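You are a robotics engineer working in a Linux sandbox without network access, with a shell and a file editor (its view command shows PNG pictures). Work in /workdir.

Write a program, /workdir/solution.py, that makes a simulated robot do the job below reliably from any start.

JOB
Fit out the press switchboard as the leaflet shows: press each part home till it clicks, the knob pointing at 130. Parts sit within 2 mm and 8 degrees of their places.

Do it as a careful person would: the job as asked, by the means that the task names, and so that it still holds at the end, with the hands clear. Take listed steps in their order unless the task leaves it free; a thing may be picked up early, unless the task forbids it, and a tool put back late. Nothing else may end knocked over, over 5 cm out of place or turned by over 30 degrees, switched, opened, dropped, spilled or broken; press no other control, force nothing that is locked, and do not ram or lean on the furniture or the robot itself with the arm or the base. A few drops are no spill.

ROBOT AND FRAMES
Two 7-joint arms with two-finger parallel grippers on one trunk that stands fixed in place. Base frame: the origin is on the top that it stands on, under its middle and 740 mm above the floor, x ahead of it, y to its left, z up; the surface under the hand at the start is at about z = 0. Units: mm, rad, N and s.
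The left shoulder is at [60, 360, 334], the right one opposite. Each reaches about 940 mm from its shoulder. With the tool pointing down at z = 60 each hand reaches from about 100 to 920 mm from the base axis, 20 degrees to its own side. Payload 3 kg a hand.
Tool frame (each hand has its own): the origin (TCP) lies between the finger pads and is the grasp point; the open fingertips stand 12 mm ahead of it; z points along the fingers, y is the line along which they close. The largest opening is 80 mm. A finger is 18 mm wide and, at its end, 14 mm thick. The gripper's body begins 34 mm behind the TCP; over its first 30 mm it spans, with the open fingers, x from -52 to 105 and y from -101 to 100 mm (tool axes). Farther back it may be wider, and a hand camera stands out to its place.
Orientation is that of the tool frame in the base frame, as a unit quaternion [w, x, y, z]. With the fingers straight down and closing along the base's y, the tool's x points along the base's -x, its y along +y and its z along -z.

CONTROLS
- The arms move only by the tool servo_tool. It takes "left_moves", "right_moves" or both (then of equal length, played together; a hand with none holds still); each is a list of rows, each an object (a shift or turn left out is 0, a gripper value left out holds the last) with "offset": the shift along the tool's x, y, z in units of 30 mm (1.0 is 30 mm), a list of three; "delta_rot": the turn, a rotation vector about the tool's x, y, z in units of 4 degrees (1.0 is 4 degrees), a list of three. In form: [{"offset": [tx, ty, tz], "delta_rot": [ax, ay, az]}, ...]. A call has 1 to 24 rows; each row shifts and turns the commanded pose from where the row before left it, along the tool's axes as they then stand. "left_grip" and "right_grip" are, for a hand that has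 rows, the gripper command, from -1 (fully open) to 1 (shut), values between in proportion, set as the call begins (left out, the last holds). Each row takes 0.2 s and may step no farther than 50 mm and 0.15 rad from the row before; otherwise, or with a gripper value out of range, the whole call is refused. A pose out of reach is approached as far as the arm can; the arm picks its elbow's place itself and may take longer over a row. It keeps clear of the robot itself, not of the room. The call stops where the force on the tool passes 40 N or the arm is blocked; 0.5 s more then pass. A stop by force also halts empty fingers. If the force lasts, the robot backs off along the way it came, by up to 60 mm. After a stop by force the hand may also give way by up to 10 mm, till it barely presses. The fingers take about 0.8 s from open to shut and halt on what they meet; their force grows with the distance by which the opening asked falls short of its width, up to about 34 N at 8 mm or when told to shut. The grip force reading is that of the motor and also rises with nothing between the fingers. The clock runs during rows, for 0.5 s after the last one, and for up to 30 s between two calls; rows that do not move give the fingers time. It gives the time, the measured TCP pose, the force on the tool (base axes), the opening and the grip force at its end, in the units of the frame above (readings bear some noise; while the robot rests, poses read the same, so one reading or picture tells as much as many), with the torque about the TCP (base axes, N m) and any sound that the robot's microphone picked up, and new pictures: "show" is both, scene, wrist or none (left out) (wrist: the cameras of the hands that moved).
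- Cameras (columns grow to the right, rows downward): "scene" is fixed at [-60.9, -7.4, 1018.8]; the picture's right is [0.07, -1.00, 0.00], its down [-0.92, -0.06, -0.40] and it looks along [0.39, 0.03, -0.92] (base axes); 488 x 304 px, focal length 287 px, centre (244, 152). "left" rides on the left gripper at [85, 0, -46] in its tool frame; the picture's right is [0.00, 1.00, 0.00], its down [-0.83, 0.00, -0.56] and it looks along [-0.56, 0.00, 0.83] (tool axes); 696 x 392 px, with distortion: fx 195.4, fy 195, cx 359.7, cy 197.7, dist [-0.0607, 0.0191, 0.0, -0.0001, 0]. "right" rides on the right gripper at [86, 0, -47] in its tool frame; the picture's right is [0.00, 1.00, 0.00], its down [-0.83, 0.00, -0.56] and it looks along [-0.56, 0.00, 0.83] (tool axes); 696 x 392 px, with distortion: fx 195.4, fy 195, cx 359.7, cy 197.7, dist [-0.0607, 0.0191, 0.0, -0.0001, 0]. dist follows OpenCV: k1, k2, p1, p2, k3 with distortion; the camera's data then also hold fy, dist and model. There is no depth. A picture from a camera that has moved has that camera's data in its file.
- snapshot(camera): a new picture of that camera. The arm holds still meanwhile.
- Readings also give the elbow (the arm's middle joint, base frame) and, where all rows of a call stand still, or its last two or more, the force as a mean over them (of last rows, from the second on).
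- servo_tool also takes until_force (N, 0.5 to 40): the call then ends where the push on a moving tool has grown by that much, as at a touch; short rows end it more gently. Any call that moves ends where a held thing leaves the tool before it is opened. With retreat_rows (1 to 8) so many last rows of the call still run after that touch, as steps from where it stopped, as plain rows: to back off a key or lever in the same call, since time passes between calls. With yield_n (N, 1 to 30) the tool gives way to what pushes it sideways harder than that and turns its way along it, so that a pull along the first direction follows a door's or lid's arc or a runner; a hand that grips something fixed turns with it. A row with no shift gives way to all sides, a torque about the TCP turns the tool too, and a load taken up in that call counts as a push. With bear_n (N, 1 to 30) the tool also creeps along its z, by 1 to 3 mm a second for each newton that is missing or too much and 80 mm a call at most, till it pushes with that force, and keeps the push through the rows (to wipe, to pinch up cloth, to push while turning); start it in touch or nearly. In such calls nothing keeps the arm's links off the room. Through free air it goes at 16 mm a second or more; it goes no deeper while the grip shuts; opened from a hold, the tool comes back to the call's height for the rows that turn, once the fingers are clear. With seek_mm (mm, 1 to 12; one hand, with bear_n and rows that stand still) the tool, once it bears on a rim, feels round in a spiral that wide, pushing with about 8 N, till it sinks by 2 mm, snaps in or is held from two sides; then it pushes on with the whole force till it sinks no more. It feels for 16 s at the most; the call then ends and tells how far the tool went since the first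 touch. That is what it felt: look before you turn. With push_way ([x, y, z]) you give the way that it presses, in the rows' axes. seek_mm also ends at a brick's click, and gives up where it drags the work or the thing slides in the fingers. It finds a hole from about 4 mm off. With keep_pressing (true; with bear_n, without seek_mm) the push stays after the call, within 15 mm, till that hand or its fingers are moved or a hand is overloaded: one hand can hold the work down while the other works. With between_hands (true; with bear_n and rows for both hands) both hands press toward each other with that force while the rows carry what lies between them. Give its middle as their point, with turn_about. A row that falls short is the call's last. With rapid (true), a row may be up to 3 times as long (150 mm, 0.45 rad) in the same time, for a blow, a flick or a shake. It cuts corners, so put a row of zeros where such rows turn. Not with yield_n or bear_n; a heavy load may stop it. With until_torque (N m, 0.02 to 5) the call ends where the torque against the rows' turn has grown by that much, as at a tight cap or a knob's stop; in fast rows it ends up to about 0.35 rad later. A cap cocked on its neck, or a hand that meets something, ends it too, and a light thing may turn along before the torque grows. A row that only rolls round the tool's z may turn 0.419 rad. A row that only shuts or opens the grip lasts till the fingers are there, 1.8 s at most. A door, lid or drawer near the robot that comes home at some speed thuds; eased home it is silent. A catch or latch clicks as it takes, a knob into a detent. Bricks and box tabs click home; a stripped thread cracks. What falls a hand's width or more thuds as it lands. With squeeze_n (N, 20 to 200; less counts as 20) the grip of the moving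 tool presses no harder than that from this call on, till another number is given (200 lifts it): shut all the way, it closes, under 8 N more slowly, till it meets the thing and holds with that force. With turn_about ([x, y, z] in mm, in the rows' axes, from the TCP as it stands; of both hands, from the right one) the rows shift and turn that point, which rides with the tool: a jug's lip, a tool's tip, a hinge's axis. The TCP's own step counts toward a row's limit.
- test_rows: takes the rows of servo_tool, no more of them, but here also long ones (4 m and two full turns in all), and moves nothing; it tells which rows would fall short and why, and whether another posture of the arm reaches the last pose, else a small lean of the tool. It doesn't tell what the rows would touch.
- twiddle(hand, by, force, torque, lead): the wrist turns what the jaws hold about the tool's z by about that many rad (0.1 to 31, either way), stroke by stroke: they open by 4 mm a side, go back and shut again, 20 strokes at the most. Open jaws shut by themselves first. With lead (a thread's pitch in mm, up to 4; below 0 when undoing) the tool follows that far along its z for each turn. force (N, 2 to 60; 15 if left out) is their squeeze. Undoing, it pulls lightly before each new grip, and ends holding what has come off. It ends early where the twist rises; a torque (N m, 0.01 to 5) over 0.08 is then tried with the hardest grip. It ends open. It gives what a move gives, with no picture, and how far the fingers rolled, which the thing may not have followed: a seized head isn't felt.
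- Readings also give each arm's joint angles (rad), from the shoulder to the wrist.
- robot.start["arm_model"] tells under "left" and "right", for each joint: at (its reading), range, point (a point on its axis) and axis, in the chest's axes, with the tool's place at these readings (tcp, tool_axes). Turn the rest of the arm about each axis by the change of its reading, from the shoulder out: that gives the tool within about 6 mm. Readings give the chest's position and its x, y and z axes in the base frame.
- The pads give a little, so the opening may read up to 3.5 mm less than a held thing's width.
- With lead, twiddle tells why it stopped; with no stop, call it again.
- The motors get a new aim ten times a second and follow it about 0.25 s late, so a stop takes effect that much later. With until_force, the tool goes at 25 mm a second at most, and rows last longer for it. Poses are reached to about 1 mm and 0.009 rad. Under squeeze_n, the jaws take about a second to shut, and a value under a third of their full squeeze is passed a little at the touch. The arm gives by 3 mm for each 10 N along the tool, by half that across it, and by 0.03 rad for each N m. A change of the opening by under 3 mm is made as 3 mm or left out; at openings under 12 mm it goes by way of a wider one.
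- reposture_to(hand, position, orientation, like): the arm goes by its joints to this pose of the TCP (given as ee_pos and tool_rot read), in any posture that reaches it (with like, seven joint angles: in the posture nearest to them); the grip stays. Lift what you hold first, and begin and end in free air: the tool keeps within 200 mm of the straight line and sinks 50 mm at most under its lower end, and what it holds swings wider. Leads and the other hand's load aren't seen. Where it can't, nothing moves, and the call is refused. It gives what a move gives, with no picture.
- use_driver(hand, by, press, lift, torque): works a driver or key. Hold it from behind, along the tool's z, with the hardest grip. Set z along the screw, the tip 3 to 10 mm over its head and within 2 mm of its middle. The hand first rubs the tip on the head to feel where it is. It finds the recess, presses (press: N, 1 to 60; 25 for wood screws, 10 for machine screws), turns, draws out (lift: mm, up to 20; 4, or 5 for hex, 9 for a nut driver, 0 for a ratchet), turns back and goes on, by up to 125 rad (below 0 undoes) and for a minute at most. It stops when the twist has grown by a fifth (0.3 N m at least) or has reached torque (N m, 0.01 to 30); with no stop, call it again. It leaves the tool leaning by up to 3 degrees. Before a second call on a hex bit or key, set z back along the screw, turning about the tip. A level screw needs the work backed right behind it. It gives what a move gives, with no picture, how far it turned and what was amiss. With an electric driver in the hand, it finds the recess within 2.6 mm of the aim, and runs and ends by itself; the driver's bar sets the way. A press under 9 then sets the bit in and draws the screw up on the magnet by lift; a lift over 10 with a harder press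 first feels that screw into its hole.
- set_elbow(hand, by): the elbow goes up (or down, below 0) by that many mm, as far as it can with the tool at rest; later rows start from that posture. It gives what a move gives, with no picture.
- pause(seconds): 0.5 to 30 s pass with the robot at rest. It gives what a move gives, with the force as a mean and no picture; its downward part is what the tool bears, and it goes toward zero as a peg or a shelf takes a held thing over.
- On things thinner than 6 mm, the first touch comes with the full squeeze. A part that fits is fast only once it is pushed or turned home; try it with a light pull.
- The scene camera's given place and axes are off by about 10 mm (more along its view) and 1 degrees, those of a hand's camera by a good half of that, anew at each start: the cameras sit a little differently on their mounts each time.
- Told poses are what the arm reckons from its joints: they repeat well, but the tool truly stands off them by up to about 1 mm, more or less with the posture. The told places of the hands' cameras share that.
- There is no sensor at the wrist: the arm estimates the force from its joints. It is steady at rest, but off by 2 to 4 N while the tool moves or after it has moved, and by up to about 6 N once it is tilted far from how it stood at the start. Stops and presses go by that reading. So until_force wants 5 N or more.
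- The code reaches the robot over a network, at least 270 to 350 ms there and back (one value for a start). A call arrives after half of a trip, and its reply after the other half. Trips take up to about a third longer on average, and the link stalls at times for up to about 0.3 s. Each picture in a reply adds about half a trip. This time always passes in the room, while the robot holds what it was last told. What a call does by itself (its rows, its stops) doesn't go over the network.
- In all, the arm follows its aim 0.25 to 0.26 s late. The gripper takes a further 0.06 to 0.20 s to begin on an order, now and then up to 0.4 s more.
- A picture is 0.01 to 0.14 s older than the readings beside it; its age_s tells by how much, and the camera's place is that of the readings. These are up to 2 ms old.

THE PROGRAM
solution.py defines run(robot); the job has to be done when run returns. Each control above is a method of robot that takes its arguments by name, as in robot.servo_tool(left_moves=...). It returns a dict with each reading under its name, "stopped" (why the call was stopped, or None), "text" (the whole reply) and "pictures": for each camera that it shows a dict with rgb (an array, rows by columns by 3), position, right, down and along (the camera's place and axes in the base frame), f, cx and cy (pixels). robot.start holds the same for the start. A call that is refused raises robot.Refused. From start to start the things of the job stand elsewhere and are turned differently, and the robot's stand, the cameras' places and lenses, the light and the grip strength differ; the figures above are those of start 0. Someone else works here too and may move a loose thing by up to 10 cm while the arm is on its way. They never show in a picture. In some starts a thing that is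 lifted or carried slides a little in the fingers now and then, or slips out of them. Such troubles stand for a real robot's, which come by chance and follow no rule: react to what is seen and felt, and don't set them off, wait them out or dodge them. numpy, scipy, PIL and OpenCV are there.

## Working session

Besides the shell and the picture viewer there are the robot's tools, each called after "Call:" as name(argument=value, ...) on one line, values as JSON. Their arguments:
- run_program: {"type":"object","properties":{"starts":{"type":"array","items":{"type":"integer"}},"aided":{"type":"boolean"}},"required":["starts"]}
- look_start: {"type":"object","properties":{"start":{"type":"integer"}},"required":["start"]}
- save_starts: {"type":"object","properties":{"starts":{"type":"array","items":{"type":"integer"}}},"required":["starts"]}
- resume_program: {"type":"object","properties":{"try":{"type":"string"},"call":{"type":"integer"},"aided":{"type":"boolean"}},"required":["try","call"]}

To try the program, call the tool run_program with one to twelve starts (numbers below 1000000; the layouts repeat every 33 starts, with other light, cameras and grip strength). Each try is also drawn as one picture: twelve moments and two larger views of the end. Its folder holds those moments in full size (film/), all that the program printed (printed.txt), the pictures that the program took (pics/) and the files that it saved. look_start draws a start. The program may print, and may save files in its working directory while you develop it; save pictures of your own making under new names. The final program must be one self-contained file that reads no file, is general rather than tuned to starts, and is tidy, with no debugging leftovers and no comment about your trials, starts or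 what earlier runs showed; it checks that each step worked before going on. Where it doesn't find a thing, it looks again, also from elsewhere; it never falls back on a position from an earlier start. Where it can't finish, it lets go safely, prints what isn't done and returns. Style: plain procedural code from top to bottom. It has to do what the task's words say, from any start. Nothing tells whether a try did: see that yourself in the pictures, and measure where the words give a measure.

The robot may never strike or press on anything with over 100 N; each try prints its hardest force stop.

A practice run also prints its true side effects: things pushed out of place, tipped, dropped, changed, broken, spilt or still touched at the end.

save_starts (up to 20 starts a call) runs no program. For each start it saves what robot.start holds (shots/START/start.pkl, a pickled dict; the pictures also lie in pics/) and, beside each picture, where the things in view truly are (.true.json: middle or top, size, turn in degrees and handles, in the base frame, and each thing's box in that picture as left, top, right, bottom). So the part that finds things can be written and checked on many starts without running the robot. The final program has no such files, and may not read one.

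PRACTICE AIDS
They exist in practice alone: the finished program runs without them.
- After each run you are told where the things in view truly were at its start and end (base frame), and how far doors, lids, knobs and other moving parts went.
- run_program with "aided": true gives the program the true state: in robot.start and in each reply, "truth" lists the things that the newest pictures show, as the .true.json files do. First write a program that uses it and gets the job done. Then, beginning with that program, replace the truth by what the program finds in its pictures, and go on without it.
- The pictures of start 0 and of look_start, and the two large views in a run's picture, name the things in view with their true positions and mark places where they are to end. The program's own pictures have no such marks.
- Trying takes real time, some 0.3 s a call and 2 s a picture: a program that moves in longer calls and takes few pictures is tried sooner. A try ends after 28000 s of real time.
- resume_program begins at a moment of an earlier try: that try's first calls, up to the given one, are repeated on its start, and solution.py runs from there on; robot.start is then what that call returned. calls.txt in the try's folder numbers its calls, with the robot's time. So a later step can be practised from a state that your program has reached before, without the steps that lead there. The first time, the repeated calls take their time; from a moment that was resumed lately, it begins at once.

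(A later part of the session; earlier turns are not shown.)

```bash
cd /workdir; cat dev/p4_vision.py
```

```text
# ---------------------------------------------------------------- pictures

TONES = {"panel": (1.66, 0, 0.03), "white": (1.78, 0, 0.02), "label": (1.7, 0.02, 0.04), "mat": (1.49, -0.27, 0),
         "wood": (1.57, 0.28, 0.04), "brown": (1.44, 0.3, -0.03), "brass": (1.5, 0.65, 0.3), "hole": (1.05, 0.08, 0),
         "orange": (1.49, 0.87, 0.14), "blue": (1.5, -0.62, -0.05), "red": (1.4, 0.88, -0.48), "hand": (1.6, 0, 0),
         "green": (1.42, -0.25, 0.7), "black": (1.25, 0, 0), "face": (1.42, 0, 0), "yellow": (1.55, 1.0, 0.55),
         "hollow": (1.38, 1.25, 0.65)}
# Gloss fades a colour along a curve in the plane of the two hue axes.
HUES = {"mat": [(-0.33, 0), (-0.17, 0)], "wood": [(0.17, 0.03), (0.3, 0.02), (0.42, 0.09)],
        "grey": [(-0.02, 0.01), (0.02, 0.04)], "cloth": [(-0.22, -0.1), (-0.4, -0.15)],
        "orange": [(0.3, -0.09), (0.65, 0.03), (1.4, 0.4)], "yellow": [(0.42, 0.2), (1.4, 0.85)],
        "red": [(0.2, -0.2), (0.9, -0.5), (1.3, -0.45)], "green": [(-0.12, 0.25), (-0.2, 0.6), (-0.5, 1.0)],
        "blue": [(-0.47, -0.07), (-1.0, 0)]}
TAKEN_FOR = {"grey": ("panel", "white", "black", "face", "hole", "brown"), "orange": ("brown",), "yellow": ("brass",)}
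TONE_AXES = np.array([[0.12, 0.12, 0.12], [0.7, 0, -0.7], [-0.5, 1, -0.5]], np.float32).T
TABLE = box(780, 1600, -30, 0, "wood", (-25, 270))
FINGER = [solid(lattice((-9, 9), (0, 14), (-6, 12)), "hand"),
          solid(np.vstack([lattice((-9.5, 9.5), (0, 15), [-6]), lattice((-10.5, 10.5), (12, 26), [-25])]), "hand"),
          solid(np.vstack([lattice((-11, 11), (12, 27), [-25]), lattice((-11, 11), (0, 27), [-36])]), "hand")]
PALM = box(38, 206, -115, -32, "hand")


def tone(rgb):
    """Brightness (given little weight), red against blue and green against both, on a log scale."""
    return np.log(np.asarray(rgb, np.float32) + 8) @ TONE_AXES


def told_camera(picture):
    axes = np.column_stack([picture["right"], picture["down"], picture["along"]])
    return pose(picture["position"], turn(turn_vector(axes)))


def take_view(job, hand):
    picture = job["robot"].snapshot(camera=hand)["pictures"][hand]
    told = shifted(told_camera(picture), job["shift"][hand])
    view = {"hand": hand, "rgb": picture["rgb"].astype(np.float32), "told": told,
            "tool": told @ job["camera to tool"][hand], "width": opening(job, hand), "bend": picture["dist"][:2],
            "focal": np.array([picture["f"], picture["fy"]]), "centre": np.array([picture["cx"], picture["cy"]])}
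    keep_view(job, view)  # DEV
    return view


def camera_of(job, view):
    return view["told"] @ job["mount"][view["hand"]]


def bend(view, flat):
    square = np.minimum((flat * flat).sum(-1, keepdims=True), 6)
    return 1 + view["bend"][0] * square + view["bend"][1] * square * square


def project(view, camera, points):
    local = (np.asarray(points, float) - camera[:3, 3]) @ camera[:3, :3]
    flat = local[..., :2] / np.maximum(local[..., 2:], 1)
    return flat * bend(view, flat) * view["focal"] + view["centre"]


def rays_through(view, camera, pixels):
    flat = seen = (pixels - view["centre"]) / view["focal"]
    for _ in range(6):
        flat = seen / bend(view, flat)
    return unit(np.concatenate([flat, np.ones_like(flat[..., :1])], -1)) @ camera[:3, :3].T


def in_picture(view, pixels, margin=2):
    return np.all((pixels > margin) & (pixels < np.array(view["rgb"].shape[1::-1]) - 1 - margin), axis=-1)


def sample(image, pixels):
    return cv2.remap(image, np.clip(pixels, -9, 9999).astype(np.float32), None, cv2.INTER_LINEAR,
                     borderMode=cv2.BORDER_REPLICATE)


def hand_in(view):
    """The solids of the hand that carries the camera."""
    fingers = [pose([0, side * view["width"] / 2, 0], about(2, (side < 0) * np.pi)) for side in (-1, 1)]
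    return [([PALM], view["tool"])] + [(FINGER, view["tool"] @ finger) for finger in fingers]


def cast(groups, eye, rays):
    """For each ray, the distance to the first solid that it meets and that solid's number (-1 for none)."""
    depth, hit, first = np.full(len(rays), np.inf), np.full(len(rays), -1), 0
    for shapes, frame in groups:
        start, ways = (eye - frame[:3, 3]) @ frame[:3, :3], rays @ frame[:3, :3]
        towards = np.array([shape["middle"] for shape in shapes]) - start
        spare = (towards ** 2).sum(1) - [shape["radius"] ** 2 for shape in shapes]
        close = np.maximum(towards @ ways.T, 0) ** 2 > spare[:, None]
        for k in np.nonzero(close.any(1))[0]:
            which, planes = np.nonzero(close[k])[0], shapes[k]["planes"]
            rate = planes[:, :3] @ ways[which].T + 1e-12
            reach = -(planes[:, :3] @ start + planes[:, 3])[:, None] / rate
            enter, leave = np.where(rate < 0, reach, -np.inf).max(0), np.where(rate > 0, reach, np.inf).min(0)
            nearer = (enter < leave) & (enter > 0) & (enter < depth[which])
            depth[which[nearer]], hit[which[nearer]] = enter[nearer], first + k
        first += len(shapes)
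    return depth, hit


# ---------------------------------------------------------------- fitting shapes to edges

def outline(view, camera, shapes, frame, others, spacing):
    """Points on the visible outlines of some solids, with the change of tone that is expected across them."""
    found = []
    for number, shape in enumerate(shapes):
        points = carry(frame, shape["points"])
        local = (points - camera[:3, 3]) @ camera[:3, :3]
        if local[:, 2].min() < 10:
            continue
        flat = local[:, :2] / local[:, 2:] * view["focal"]
        order = cv2.convexHull(flat.astype(np.float32), returnPoints=False)[:, 0]
        order = np.append(order, order[0])
        run = np.append(0, np.cumsum(np.linalg.norm(np.diff(flat[order], axis=0), axis=1)))
        count = int(np.clip(run[-1] / spacing, 8, 120))
        marks = (np.arange(count) + 0.5) * run[-1] / count
        side = np.searchsorted(run, marks) - 1
        share = ((marks - run[side]) / (run[side + 1] - run[side]))[:, None]
        a, b = points[order[side]], points[order[side + 1]]
        tags = np.full((count, 2), (number, run[-1] / count))
        found.append(np.column_stack([a + (b - a) * share, unit(b - a), tags]))
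    found = np.vstack(found) if found else np.zeros((0, 8))
    points, number = found[:, :3], found[:, 6].astype(int)
    pixels = project(view, camera, points)
    normals = unit(project(view, camera, points + 0.05 * found[:, 3:6]) - pixels)[:, ::-1] * [1, -1]
    groups = [(shapes, frame)] + hand_in(view) + others
    colours = np.array([shape["colour"] for solids, _ in groups for shape in solids] + ["wood"])
    probes = pixels + normals * np.array([-0.6, 1.2, -3.5, 3.5])[:, None, None]
    rays = rays_through(view, camera, probes).reshape(-1, 3)
    depth, hit = (values.reshape(4, -1) for values in cast(groups, camera[:3, 3], rays))
    distance = np.linalg.norm(points - camera[:3, 3], axis=1)
    covered = (colours[hit] == "hand") & (depth < distance + 3)
    keep = (hit[0] == number) & (colours[hit[1]] != colours[number]) & ~covered.any(0) & in_picture(view, pixels, 4)
    keep &= (depth[1] > distance - 4) & (colours[hit[1]] != "hand")
    tones = np.array([TONES[colour] for colour in colours])
    behind = tones[hit[1]]
    if len(points):
        behind = np.where(hit[1][:, None] < 0, tone(sample(view["rgb"], (pixels + 6 * normals)[None])[0]), behind)
    return {"points": points[keep], "pixels": pixels[keep], "normals": normals[keep], "number": number[keep],
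            "length": found[keep, 7], "change": (tones[number] - behind)[keep]}


def find_edges(view, edge, reach):
    """How far out along each normal the expected edge is found, and how clearly (0 to 1)."""
    steps = np.arange(-2 * reach - 4, 2 * reach + 4.1) / 2
    along = edge["normals"][:, None, ::-1] * [0.7, -0.7]
    places = edge["pixels"][:, None] + edge["normals"][:, None] * steps[:, None]
    profile = (sample(view["rgb"], places + along) + sample(view["rgb"], places - along)) / 2
    tones = tone(profile)
    change, drop = tones[:, :-4] - tones[:, 4:], np.linalg.norm(profile[:, :-4] - profile[:, 4:], axis=2)
    size = np.linalg.norm(change, axis=2)
    likeness = np.maximum((change * unit(edge["change"])[:, None]).sum(2) / (size + 1e-6), 0)
    peak = (drop[:, 1:-1] >= drop[:, :-2]) & (drop[:, 1:-1] >= drop[:, 2:])
    clear = (likeness * size / (size + 0.04 + 0.1 * np.linalg.norm(edge["change"], axis=1)[:, None]))[:, 1:-1] * peak
    best = (clear * np.exp(-0.35 * (steps[3:-3] / reach) ** 2)).argmax(1)
    before, at, after = np.take_along_axis(drop, best[:, None] + np.arange(3), 1).T
    fine = np.clip((after - before) / np.maximum(2 * (2 * at - before - after), 1e-3), -0.5, 0.5)
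    return steps[3:-3][best] + fine / 2, clear[np.arange(len(best)), best]


def fit(job, views, shapes, frame, others, reaches, spread=np.diag([30, 30, 30, 1, 1, 1]), prior=None, calibrate=False):
    """Move some solids onto their edges in the views, searching so many pixels wide in each round.

    The pose is drawn toward the prior; the columns of spread are the shifts and turns by which it may be off.
    With calibrate, the camera's mount is corrected too. Returns the pose, the share of the outline that
    was found and the evidence for the fit.
    """
    prior = frame if prior is None else prior
    slips = np.zeros((len(views), 3))
    size = 12 + 3 * len(views)
    for reach in reaches:
        rows, errors, clarity, lengths = [np.zeros((0, size))], [[]], [[]], [[]]
        for k, view in enumerate(views):
            camera = shifted(camera_of(job, view), slips[k])
            edge = outline(view, camera, shapes, frame, others, 2 + reach / 3)
            if not len(edge["points"]):
                continue
            offset, clear = find_edges(view, edge, reach)
            moved = project(view, camera, edge["points"][:, None] + 0.1 * np.eye(3)) - edge["pixels"][:, None]
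            slope = (moved * edge["normals"][:, None]).sum(2) / 0.1
            row = np.zeros((len(offset), size))
            row[:, :3], row[:, 3:6] = slope, np.cross(edge["points"] - frame[:3, 3], slope)
            if calibrate:
                row[:, 6:9] = -slope @ camera[:3, :3]
                row[:, 9:12] = -np.cross(edge["points"] - camera[:3, 3], slope) @ camera[:3, :3]
            row[:, 12 + 3 * k:15 + 3 * k] = -slope
            for pile, values in ((rows, row), (errors, offset), (clarity, clear), (lengths, edge["length"])):
                pile.append(values)
        rows, errors, clarity, lengths = (np.concatenate(pile) for pile in (rows, errors, clarity, lengths))
        mount = job["mount"][views[0]["hand"]]
        ties = np.diag([0] * 6 + [1 / 7, 1 / 7, 1 / 14, 80, 80, 80] + [1 / 0.4] * slips.size)
        ties[:6, :6] = np.linalg.inv(spread)
        strayed = ties @ np.concatenate([frame[:3, 3] - prior[:3, 3], turn_vector(frame[:3, :3] @ prior[:3, :3].T),
                                         mount[:3, 3], turn_vector(mount[:3, :3]), slips.ravel()])
        change = np.zeros(size)
        for tolerance in np.maximum(reach * np.array([0.6, 0.4, 0.3, 0.2, 0.15]), 0.5):
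            weight = lengths * clarity / (1 + ((errors - rows @ change) / tolerance) ** 2) ** 2
            change = np.linalg.solve(rows.T @ (rows * weight[:, None]) + ties.T @ ties,
                                     rows.T @ (errors * weight) - ties.T @ strayed)
        frame = nudged(frame, change[:6], frame[:3, 3])
        slips += change[12:].reshape(-1, 3)
        if calibrate:
            job["mount"][views[0]["hand"]] = mount @ pose(change[6:9], turn(change[9:12]))
    agreed = clarity * np.exp(-((errors - rows @ change) / 1.0) ** 2)
    return frame, (agreed * lengths).sum() / (lengths.sum() + 20), ((agreed - 0.3) * lengths).sum()


# ---------------------------------------------------------------- the switchboard

def spot_board(job, view):
    """The switchboard's rough pose, by matching its look from above to a picture, and how well it matches."""
    grid = lattice(np.arange(-120, 121, 4), np.arange(-168, 169, 4), [0]).reshape(61, 85, 3)
    shapes = SWITCHBOARD + UNDERLAY + [TABLE]
    eye = np.array([0, 0, 1e4])
    hit = cast([(shapes, pose())], eye, unit(grid.reshape(-1, 3) - eye))[1]
    pattern = np.array([TONES[shape["colour"]] for shape in shapes], np.float32)[hit].reshape(grid.shape)
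    tones, camera = tone(cv2.GaussianBlur(view["rgb"], (0, 0), 1)), camera_of(job, view)
    steps = np.arange(-640, 641, 4.0)
    field = np.stack([*np.meshgrid(steps, steps, indexing="ij"), np.zeros((len(steps),) * 2)], -1)
    found = []
    for yaw in np.radians(np.arange(-40, 41, 2)):
        frame = pose([camera[0, 3], camera[1, 3], PANEL_TOP], about(2, yaw))
        from_above = sample(tones, project(view, camera, carry(frame, field)))
        match = cv2.matchTemplate(from_above, pattern, cv2.TM_CCOEFF_NORMED)
        row, column = np.unravel_index(match.argmax(), match.shape)
        found.append((match.max(), pose(carry(frame, field[row + 30, column + 42]) * [1, 1, 0], frame[:3, :3])))
    return max(found, key=lambda entry: entry[0])[::-1]


# ---------------------------------------------------------------- finding the parts

def bench_of(job):
    """The bench with all that is fixed to it, as groups of solids."""
    return [(SWITCHBOARD + UNDERLAY + [TABLE, LEAFLET], job["board"])]


def scenery(job, without):
    known = [part for part in job["parts"] if part["pose"] is not None and part is not without]
    return bench_of(job) + [(SHAPES[part["kind"]], part["pose"]) for part in known]


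def seen_at(job, view, pixels, groups):
    """The colour and the place in the switchboard's frame of what the known things would show at some pixels."""
    camera, groups = camera_of(job, view), groups + hand_in(view)
    rays = rays_through(view, camera, pixels)
    depth, hit = cast(groups, camera[:3, 3], rays)
    colours = np.array([shape["colour"] for shapes, _ in groups for shape in shapes] + ["hand"])[hit]
    return colours, carry(inverse(job["board"]), camera[:3, 3] + rays * np.minimum(depth, 5000)[:, None])


def hue_mask(job, view, hues):
    """Where a picture has one of these hues, once its colour cast is taken from the mat, bench and panel."""
    if "hue" not in view:
        tones = tone(cv2.GaussianBlur(view["rgb"], (0, 0), 0.8))
        pixels = lattice(*(np.arange(4, size, 8) for size in tones.shape[1::-1]))
        colours, places = seen_at(job, view, pixels, bench_of(job))
        plain = np.isin(colours, ("mat", "wood", "panel")) & np.all(np.abs(places[:, :2] - [-30, 0]) < [190, 460], 1)
        columns, rows = pixels[plain].astype(int).T
        if plain.any():
            tones -= np.median(tones[rows, columns] - [TONES[colour] for colour in colours[plain]], axis=0)
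        curves = [np.vstack([np.linspace(a, b, 25) for a, b in zip(way, way[1:])]) for way in HUES.values()]
        cells = lattice(np.arange(150), np.arange(150)) / 50 - 1.5
        table = np.argmin([cKDTree(curve).query(cells)[0] for curve in curves], axis=0).reshape(150, 150)
< truncated lines 264-304 >
...down = rays_through(view, camera, pixels.mean(0) + [[0, 0], [1, 0], [0, 1]])
            distance = (camera[2, 3] - height - 50 * raised) / max(-ray[2], 0.05)
            pixel_area = np.linalg.norm(np.cross(right - ray, down - ray)) * distance ** 2
            misfit = np.log(len(pixels) * pixel_area / area) / 0.6
            filled = len(pixels) / (np.pi * cv2.minEnclosingCircle(pixels.astype(np.float32))[1] ** 2)
            quality = np.exp(-misfit ** 2 / 2) * min(1, filled / (0.6 if part["kind"] in ROUND else 0.3)) ** 2
            if hue == "grey":
                brightness = np.median(view["brightness"][pixels[:, 1], pixels[:, 0]])
                quality *= (brightness > 1.54) == (part["kind"] == "fuse")
            if quality > 0.1 and on_panel(job["board"], camera[:3, 3] + ray * distance) == raised:
                found.append([*(camera[:3, 3] + ray * distance), quality, number])
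    found, places = np.array(found).reshape(-1, 5), []
    for place in found[:, :3]:
        votes = np.zeros((len(views), 2))
        grounds = ("mat", "wood") + ("panel", "white", "brown") * int(on_panel(job["board"], place))
        for number, view in enumerate(views):
            camera, own = camera_of(job, view), found[found[:, 4] == number]
            pixel = project(view, camera, place[None])
            weight = min(1, 300 / np.linalg.norm(place - camera[:3, 3])) ** 2 * (unit(camera[:3, 3] - place)[2])
            nearness = np.exp(-(np.linalg.norm(own[:, :3] - place, axis=1) / (12 + height)) ** 2)
            vote = (own[:, 3] * nearness).max(initial=0)
            hidden = seen_at(job, view, pixel, bench_of(job))[0][0] not in grounds
            votes[number] = vote, weight * (vote > 0.1 or (in_picture(view, pixel, 12)[0] and not hidden))
        places.append((votes[:, 0] @ votes[:, 1] / (votes[:, 1].sum() + 0.3), place))
    return best_apart([(score, place) for score, place in places if to_feet(place) > 110])


def edgeless(job, view, part):
    """Where the known things show a level face with no edge near."""
    rows, columns = view["rgb"].shape[:2]
    pixels = lattice(np.arange(0.5, rows, 2), np.arange(0.5, columns, 2))[:, ::-1]
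    colours, places = seen_at(job, view, pixels, scenery(job, part))
    level = np.where(np.isin(colours, ("panel", "white", "brown", "mat", "wood")), places[:, 2], np.arange(len(places)))
    level = cv2.resize(level.reshape(-1, (columns + 1) // 2), (columns, rows), interpolation=cv2.INTER_NEAREST)
    return cv2.morphologyEx(level, cv2.MORPH_GRADIENT, np.ones((5, 5))) < 0.3


def lines_in(view):
    """For each of twelve directions, how clearly each pixel lies on a sharp, straight edge."""
    brightness = tone(cv2.GaussianBlur(view["rgb"], (0, 0), 0.7))[..., 0]
    unlettered = cv2.morphologyEx(brightness, cv2.MORPH_CLOSE, np.ones((3, 3)))
    slopes, lines = np.dstack(np.gradient(unlettered)), []
    soft = cv2.GaussianBlur(slopes, (0, 0), 2.5)
    for along, across in about(2, np.arange(12) * np.pi / 12).transpose(0, 2, 1)[:, :2, 1::-1].astype(np.float32):
        streak = np.exp(-((lattice(*[np.arange(-7, 8)] * 2) @ np.transpose([along / 6, across / 0.8])) ** 2).sum(1))
        step, shade, noise = (np.abs(cv2.filter2D(image, -1, streak.reshape(15, 15) / streak.sum()))
                              for image in (slopes @ across, soft @ across, np.abs(slopes @ along)))
        lines.append(1 - 1 / (1 + (200 * np.maximum(step - shade - noise, 0)) ** 2))
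    return np.array(lines)


def line_sightings(job, views, part):
    """Places on the panel where near views agree on many unexplained lines, for a part of the panel's colour."""
    places = carry(job["board"], lattice(np.arange(-92, 93, 4), np.arange(-136, 137, 4), [PANEL_TOP + 20]))
    total, count = np.zeros((2, len(places)))
    for view in views:
        camera = camera_of(job, view)
        pixels = project(view, camera, places)
        near = in_picture(view, pixels, 10) & (np.linalg.norm(places - camera[:3, 3], axis=1) < 300)
        if near.any():
            density = cv2.GaussianBlur(lines_in(view).max(0) * edgeless(job, view, part), (0, 0), 10)
            total, count = total + near * np.log(sample(density, pixels[None])[0] + 0.01), count + near
    scores = np.exp((total - 1) / (count + 0.3))
    return best_apart([(3 * (score - 0.08), place) for score, place in zip(scores, places) if score > 0.1])


@functools.cache
def creases(kind):
    """For each edge of a part made of boxes, its two ends and the normals of the faces that meet there."""
    sides = [np.roll(np.diag([1, a, b]), axis, 1) for axis in range(3) for a, b in lattice((-1, 1), (-1, 1))]
    return np.array([[*(frame[:3, 3] + (half - 0.5) * (end * along + one + two) for end in (-1, 1)), one, two]
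                     for frame, half in part_blocks(kind, pose()) for along, one, two in sides])


def on_lines(job, views, lines, blur, edges, frames):
    """For each of some poses, the share of the edges in sight that lies on the views' lines, and their length."""
    found, whole = np.zeros((2, len(frames)))
    for view, layers in zip(views, lines):
        camera, layers = camera_of(job, view), np.array([cv2.GaussianBlur(layer, (0, 0), blur) for layer in layers])
        eyes = np.einsum("ni,nij->nj", camera[:3, 3] - frames[:, :3, 3], frames[:, :3, :3])
        facing = np.maximum(*(eyes @ edges[:, k].T - (edges[:, 0] * edges[:, k]).sum(1) for k in (2, 3))) > 0
        a, b = (project(view, camera, edges[:, k] @ frames[:, :3, :3].transpose(0, 2, 1) + frames[:, None, :3, 3])
                for k in (0, 1))
        way = np.round(np.arctan2((b - a)[..., 1], (b - a)[..., 0]) * 12 / np.pi).astype(int) % 12
        length = np.linalg.norm(b - a, axis=2) * facing
        for share in np.arange(0.1, 1, 0.2):
            spots = np.clip(a + share * (b - a) + 0.5, 0, np.subtract(layers.shape[:0:-1], 1)).astype(int)
            found += (layers[way, spots[..., 1], spots[..., 0]] * length).sum(1) / 5
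        whole += length.sum(1)
    return found / whole, whole


def sunk_in(job, kind, frames):
    """How deep a part in some poses would stick in the switchboard."""
    points = creases(kind)[:24, :2].mean(1) if kind == "fuse" else SHAPES[kind][0]["points"]
    placed = points @ np.swapaxes(frames[..., :3, :3], -1, -2) + frames[..., None, :3, 3]
    return -clearance(placed, [bounds(shape, job["board"]) for shape in [PANEL] + FITTINGS], far=0)


def line_poses(job, views, lines, kind, place):
    """Poses near a place in which a long part made of boxes lies on the views' lines; its long axis is sought first."""
    axes = about(2, np.arange(400) * np.pi * (3 - 5 ** 0.5)) @ about(1, np.arcsin(np.linspace(0, 1, 400)))
    rod, middle = np.array([[(-20, 0, 0), (20, 0, 0), (0, 1, 0), (0, -1, 0)]]), pose(HULLS[kind]["middle"])
    shares, lengths = on_lines(job, views, lines, 12, rod, np.array([pose(place, rot) for rot in axes]))
    frames = []
    for _ in range(2):
        best = axes[(shares * lengths ** 0.5).argmax()]
        shares[np.abs(axes[:, :, 0] @ best[:, 0]) > 0.85] = 0
        frames += [pose(place, best @ about(0, roll)) @ inverse(middle) for roll in np.arange(12) * np.pi / 6]
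    scatter = np.random.default_rng(0).normal(size=(600, 6)) * [9, 9, 9, 0.2, 0.1, 0.1] * (np.arange(600) > 0)[:, None]
    for blur, count, width, keep in ((3, 600, 1, 24), (2, 150, 0.35, 24), (1.2, 150, 0.17, 12)):
        steps = middle @ [pose(step[:3], turn(step[3:])) for step in width * scatter[:count]] @ inverse(middle)
        tries = np.array(frames)[:, None] @ steps
        shares, lengths = on_lines(job, views, lines, blur, creases(kind), tries.reshape(-1, 4, 4))
        sunk = sunk_in(job, kind, tries) / (4 + 2 * blur)
        merits = (shares * lengths ** 0.5).reshape(-1, count) / np.exp(sunk ** 2)
        frames = [tries[k, merits[k].argmax()] for k in np.argsort(-merits.max(1))[:keep]]
    return frames


def touching_planes(job, views, part, place):
    """Planes (normal, offset) through the cameras that touch the part's patch near a place."""
    planes = []
    for view in views:
        camera = camera_of(job, view)
        distance = np.linalg.norm(place - camera[:3, 3])
        ahead = (place - camera[:3, 3]) / distance
        hues = [LOOKS[part["kind"]][0]] + ["yellow"] * ("lamp" in part["kind"])
        rays = [rays_through(view, camera, pixels) for pixels in patches(job, view, part, hues)]
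        spreads = [np.linalg.norm(ray - ahead, axis=1) * distance / HULLS[part["kind"]]["radius"] for ray in rays]
        weights = [np.exp(-spread ** 2).sum() for spread in spreads]
        rays = [ray[spread < 1.5] for ray, spread, weight in zip(rays, spreads, weights)
                if weight > max(5, max(weights) / 4)]
        rays = np.vstack(rays + [np.zeros((0, 3))])
        if len(rays):
            sides = np.array([turn(ahead * a) @ unit(np.cross(ahead, [1, 0.3, 0])) for a in np.arange(16) * np.pi / 8])
            normals = unit(sides - ((rays @ sides.T) / (rays @ ahead)[:, None]).max(0)[:, None] * ahead)
            planes.append(np.column_stack([normals, normals @ camera[:3, 3]]))
    return planes


def rough_poses(kind, planes, count):
    """Different poses in which the part's coloured body touches the planes best."""
    body = [shape["points"] for shape in SHAPES[kind] if shape["colour"] == SHAPES[kind][0]["colour"] or "lamp" in kind]
    points = solid(np.vstack(body), None)["points"].astype(np.float32)
    heights = np.linspace(-1, 1, 400)
    axes = about(2, np.arange(400) * np.pi * (3 - 5 ** 0.5)) @ about(1, np.arccos(heights))
    spins = about(2, np.zeros(1) if kind in ROUND else np.arange(18) * np.pi / 18)
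    rots = (axes[:, None] @ spins).reshape(-1, 3, 3)
    normals = planes[:, :3]
    room = planes[:, 3] - np.array([((normal @ rots).astype(np.float32) @ points.T).max(1) for normal in normals]).T
    weight = np.ones_like(room)
    for _ in range(5):
        system = np.einsum("rm,mij->rij", weight, normals[:, :, None] * normals[:, None]) + 1e-6 * np.eye(3)
        places = np.linalg.solve(system, ((weight * room) @ normals)[..., None])[..., 0]
        weight = 1 / (1 + ((places @ normals.T - room) / 2) ** 2)
    cost, found = -np.log(weight).sum(1), []
    for _ in range(count):
        best = cost.argmin()
        found.append(pose(places[best], rots[best]))
        for variant in lookalikes(kind, found[-1]):
            alike = (rots * variant[:3, :3]).sum(1)
            cost[alike[:, 2] > 0.93 if kind in ROUND else alike.sum(1) > 2.85] = np.inf
    return found


def lookalikes(kind, at):
    """Poses in which the part's body has the same outline, or nearly."""
    middle, quarters = pose(SHAPES[kind][0]["middle"]), np.arange(4) * np.pi / 2
    flips = quarters if kind == "cover" else (0, np.pi) if kind in ("relay", "timer", "knob") else (0,)
    spins = quarters if kind == "timer" else (0,) if kind in ROUND else (0, np.pi)
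    return [at @ middle @ pose(rot=about(1, flip) @ about(2, spin)) @ inverse(middle)
            for flip in flips for spin in spins]


def pointer_turned(job, views, at):
    """The knob's pose, turned about its axis so that its pointer lies on the brightest streak of its top."""
    angles = np.radians(np.arange(0, 360, 2))
    streaks = carry(at, lattice(np.arange(4, 14), (0, -3.2, 3.2), [20]) @ about(2, angles).transpose(0, 2, 1))
    score = np.zeros(len(angles))
    for view in views:
        camera = camera_of(job, view)
        facing = max(0, unit(camera[:3, 3] - carry(at, [0, 0, 20])) @ at[:3, 2])
        values = tone(sample(view["rgb"], project(view, camera, streaks)))[..., 0].reshape(len(angles), -1, 3)
        score += facing * np.median(values[..., 0] - values[..., 1:].max(2), axis=1)
    return at @ pose(rot=about(2, angles[score.argmax()]))


def resting_poses(board, kind, at):
    """The poses in which the part could lie flat where it is, the most alike first."""
    ways, middle = rest_ways(kind, -at[2, :3]), middle_of(kind, at)
    return [laid(kind, at[:3, :3], way, middle, ground_under(board, middle))
            for way in ways[np.argsort(ways @ at[2, :3])]]


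def settled_fit(job, views, part, at, reaches):
    """A fit of the whole part, held flat on the ground unless the edges show that it leans."""
    kind, others = part["kind"], scenery(job, part)
    free = fit(job, views, SHAPES[kind], at, others, reaches)
    flat = resting_poses(job["board"], kind, free[0])[0]
    if gap(flat, free[0])[1] > 0.2 or abs(middle_of(kind, flat)[2] - middle_of(kind, free[0])[2]) > 1.9:
        return free
    flat = fit(job, views, SHAPES[kind], flat, others, (2, 2), np.diag([30, 30, 0.5, 0.004, 0.004, 1]))
    return (*flat[:2], max(flat[2], free[2]) + 8) if flat[1] > free[1] - 0.04 else free


def pose_from_views(job, views, part, place, guess=None):
    """The part's pose near a place or a guess, from several views, and the share of its outline that they confirm."""
    kind, others = part["kind"], scenery(job, part)
    planes = touching_planes(job, views, part, place)
    starts = rough_poses(kind, np.vstack(planes), 6) if len(planes) > 1 else []
    guesses, strange = [] if guess is None else [guess], None
    if kind in ROUND and starts:
        starts += resting_poses(job["board"], kind, starts[0])
    if kind == "fuse" and on_panel(job["board"], place, 30):
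        lines = [lines_in(view) for view in views]
        starts += line_poses(job, views, lines, kind, place)
        strange = [layers * edgeless(job, view, part) for view, layers in zip(views, lines)]
    if kind == "knob" and on_panel(job["board"], place):
        leans = [about(2, k * np.pi / 3) @ about(1, lean) for lean in (0.3, 0.9, 1.5) for k in range(6)]
        guesses += [pose(place, rot) @ pose(-HULLS[kind]["middle"]) for rot in leans]
    plain = SHAPES[kind][:{"relay": 1, "timer": 1, "knob": 3, "cover": 1}.get(kind)]
    rough = [fit(job, views, plain, at, others, (5, 3, 2)) for at in starts]
    rough += [fit(job, views, plain, at, others, (10, 7, 5, 3, 2)) for at in guesses]
    rough = [result for result in rough if sunk_in(job, kind, result[0]) < 6]
    if strange:
        rough = [result for result in rough if not on_panel(job["board"], middle_of(kind, result[0]))
                 or on_lines(job, views, strange, 1, creases(kind), result[0][None])[0] > 0.055]
    if not rough:
        return None, 0
    rough.sort(key=lambda result: -result[2])
    options = [at for result in rough[:5 if kind == "knob" else 1] for at in lookalikes(kind, result[0])]
    if kind == "knob":
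        options = [pointer_turned(job, views, at) for at in options]
    reaches = (5, 3, 2) if kind == "cover" else (2, 2)
    results = sorted((settled_fit(job, views, part, at, reaches) for at in options), key=lambda result: -result[2])
    job["dev"] = [round(r[2]) for r in results if r is results[0] or gap(r[0], results[0][0])[1] > 0.4]  # DEV
    return results[0][:2]
```

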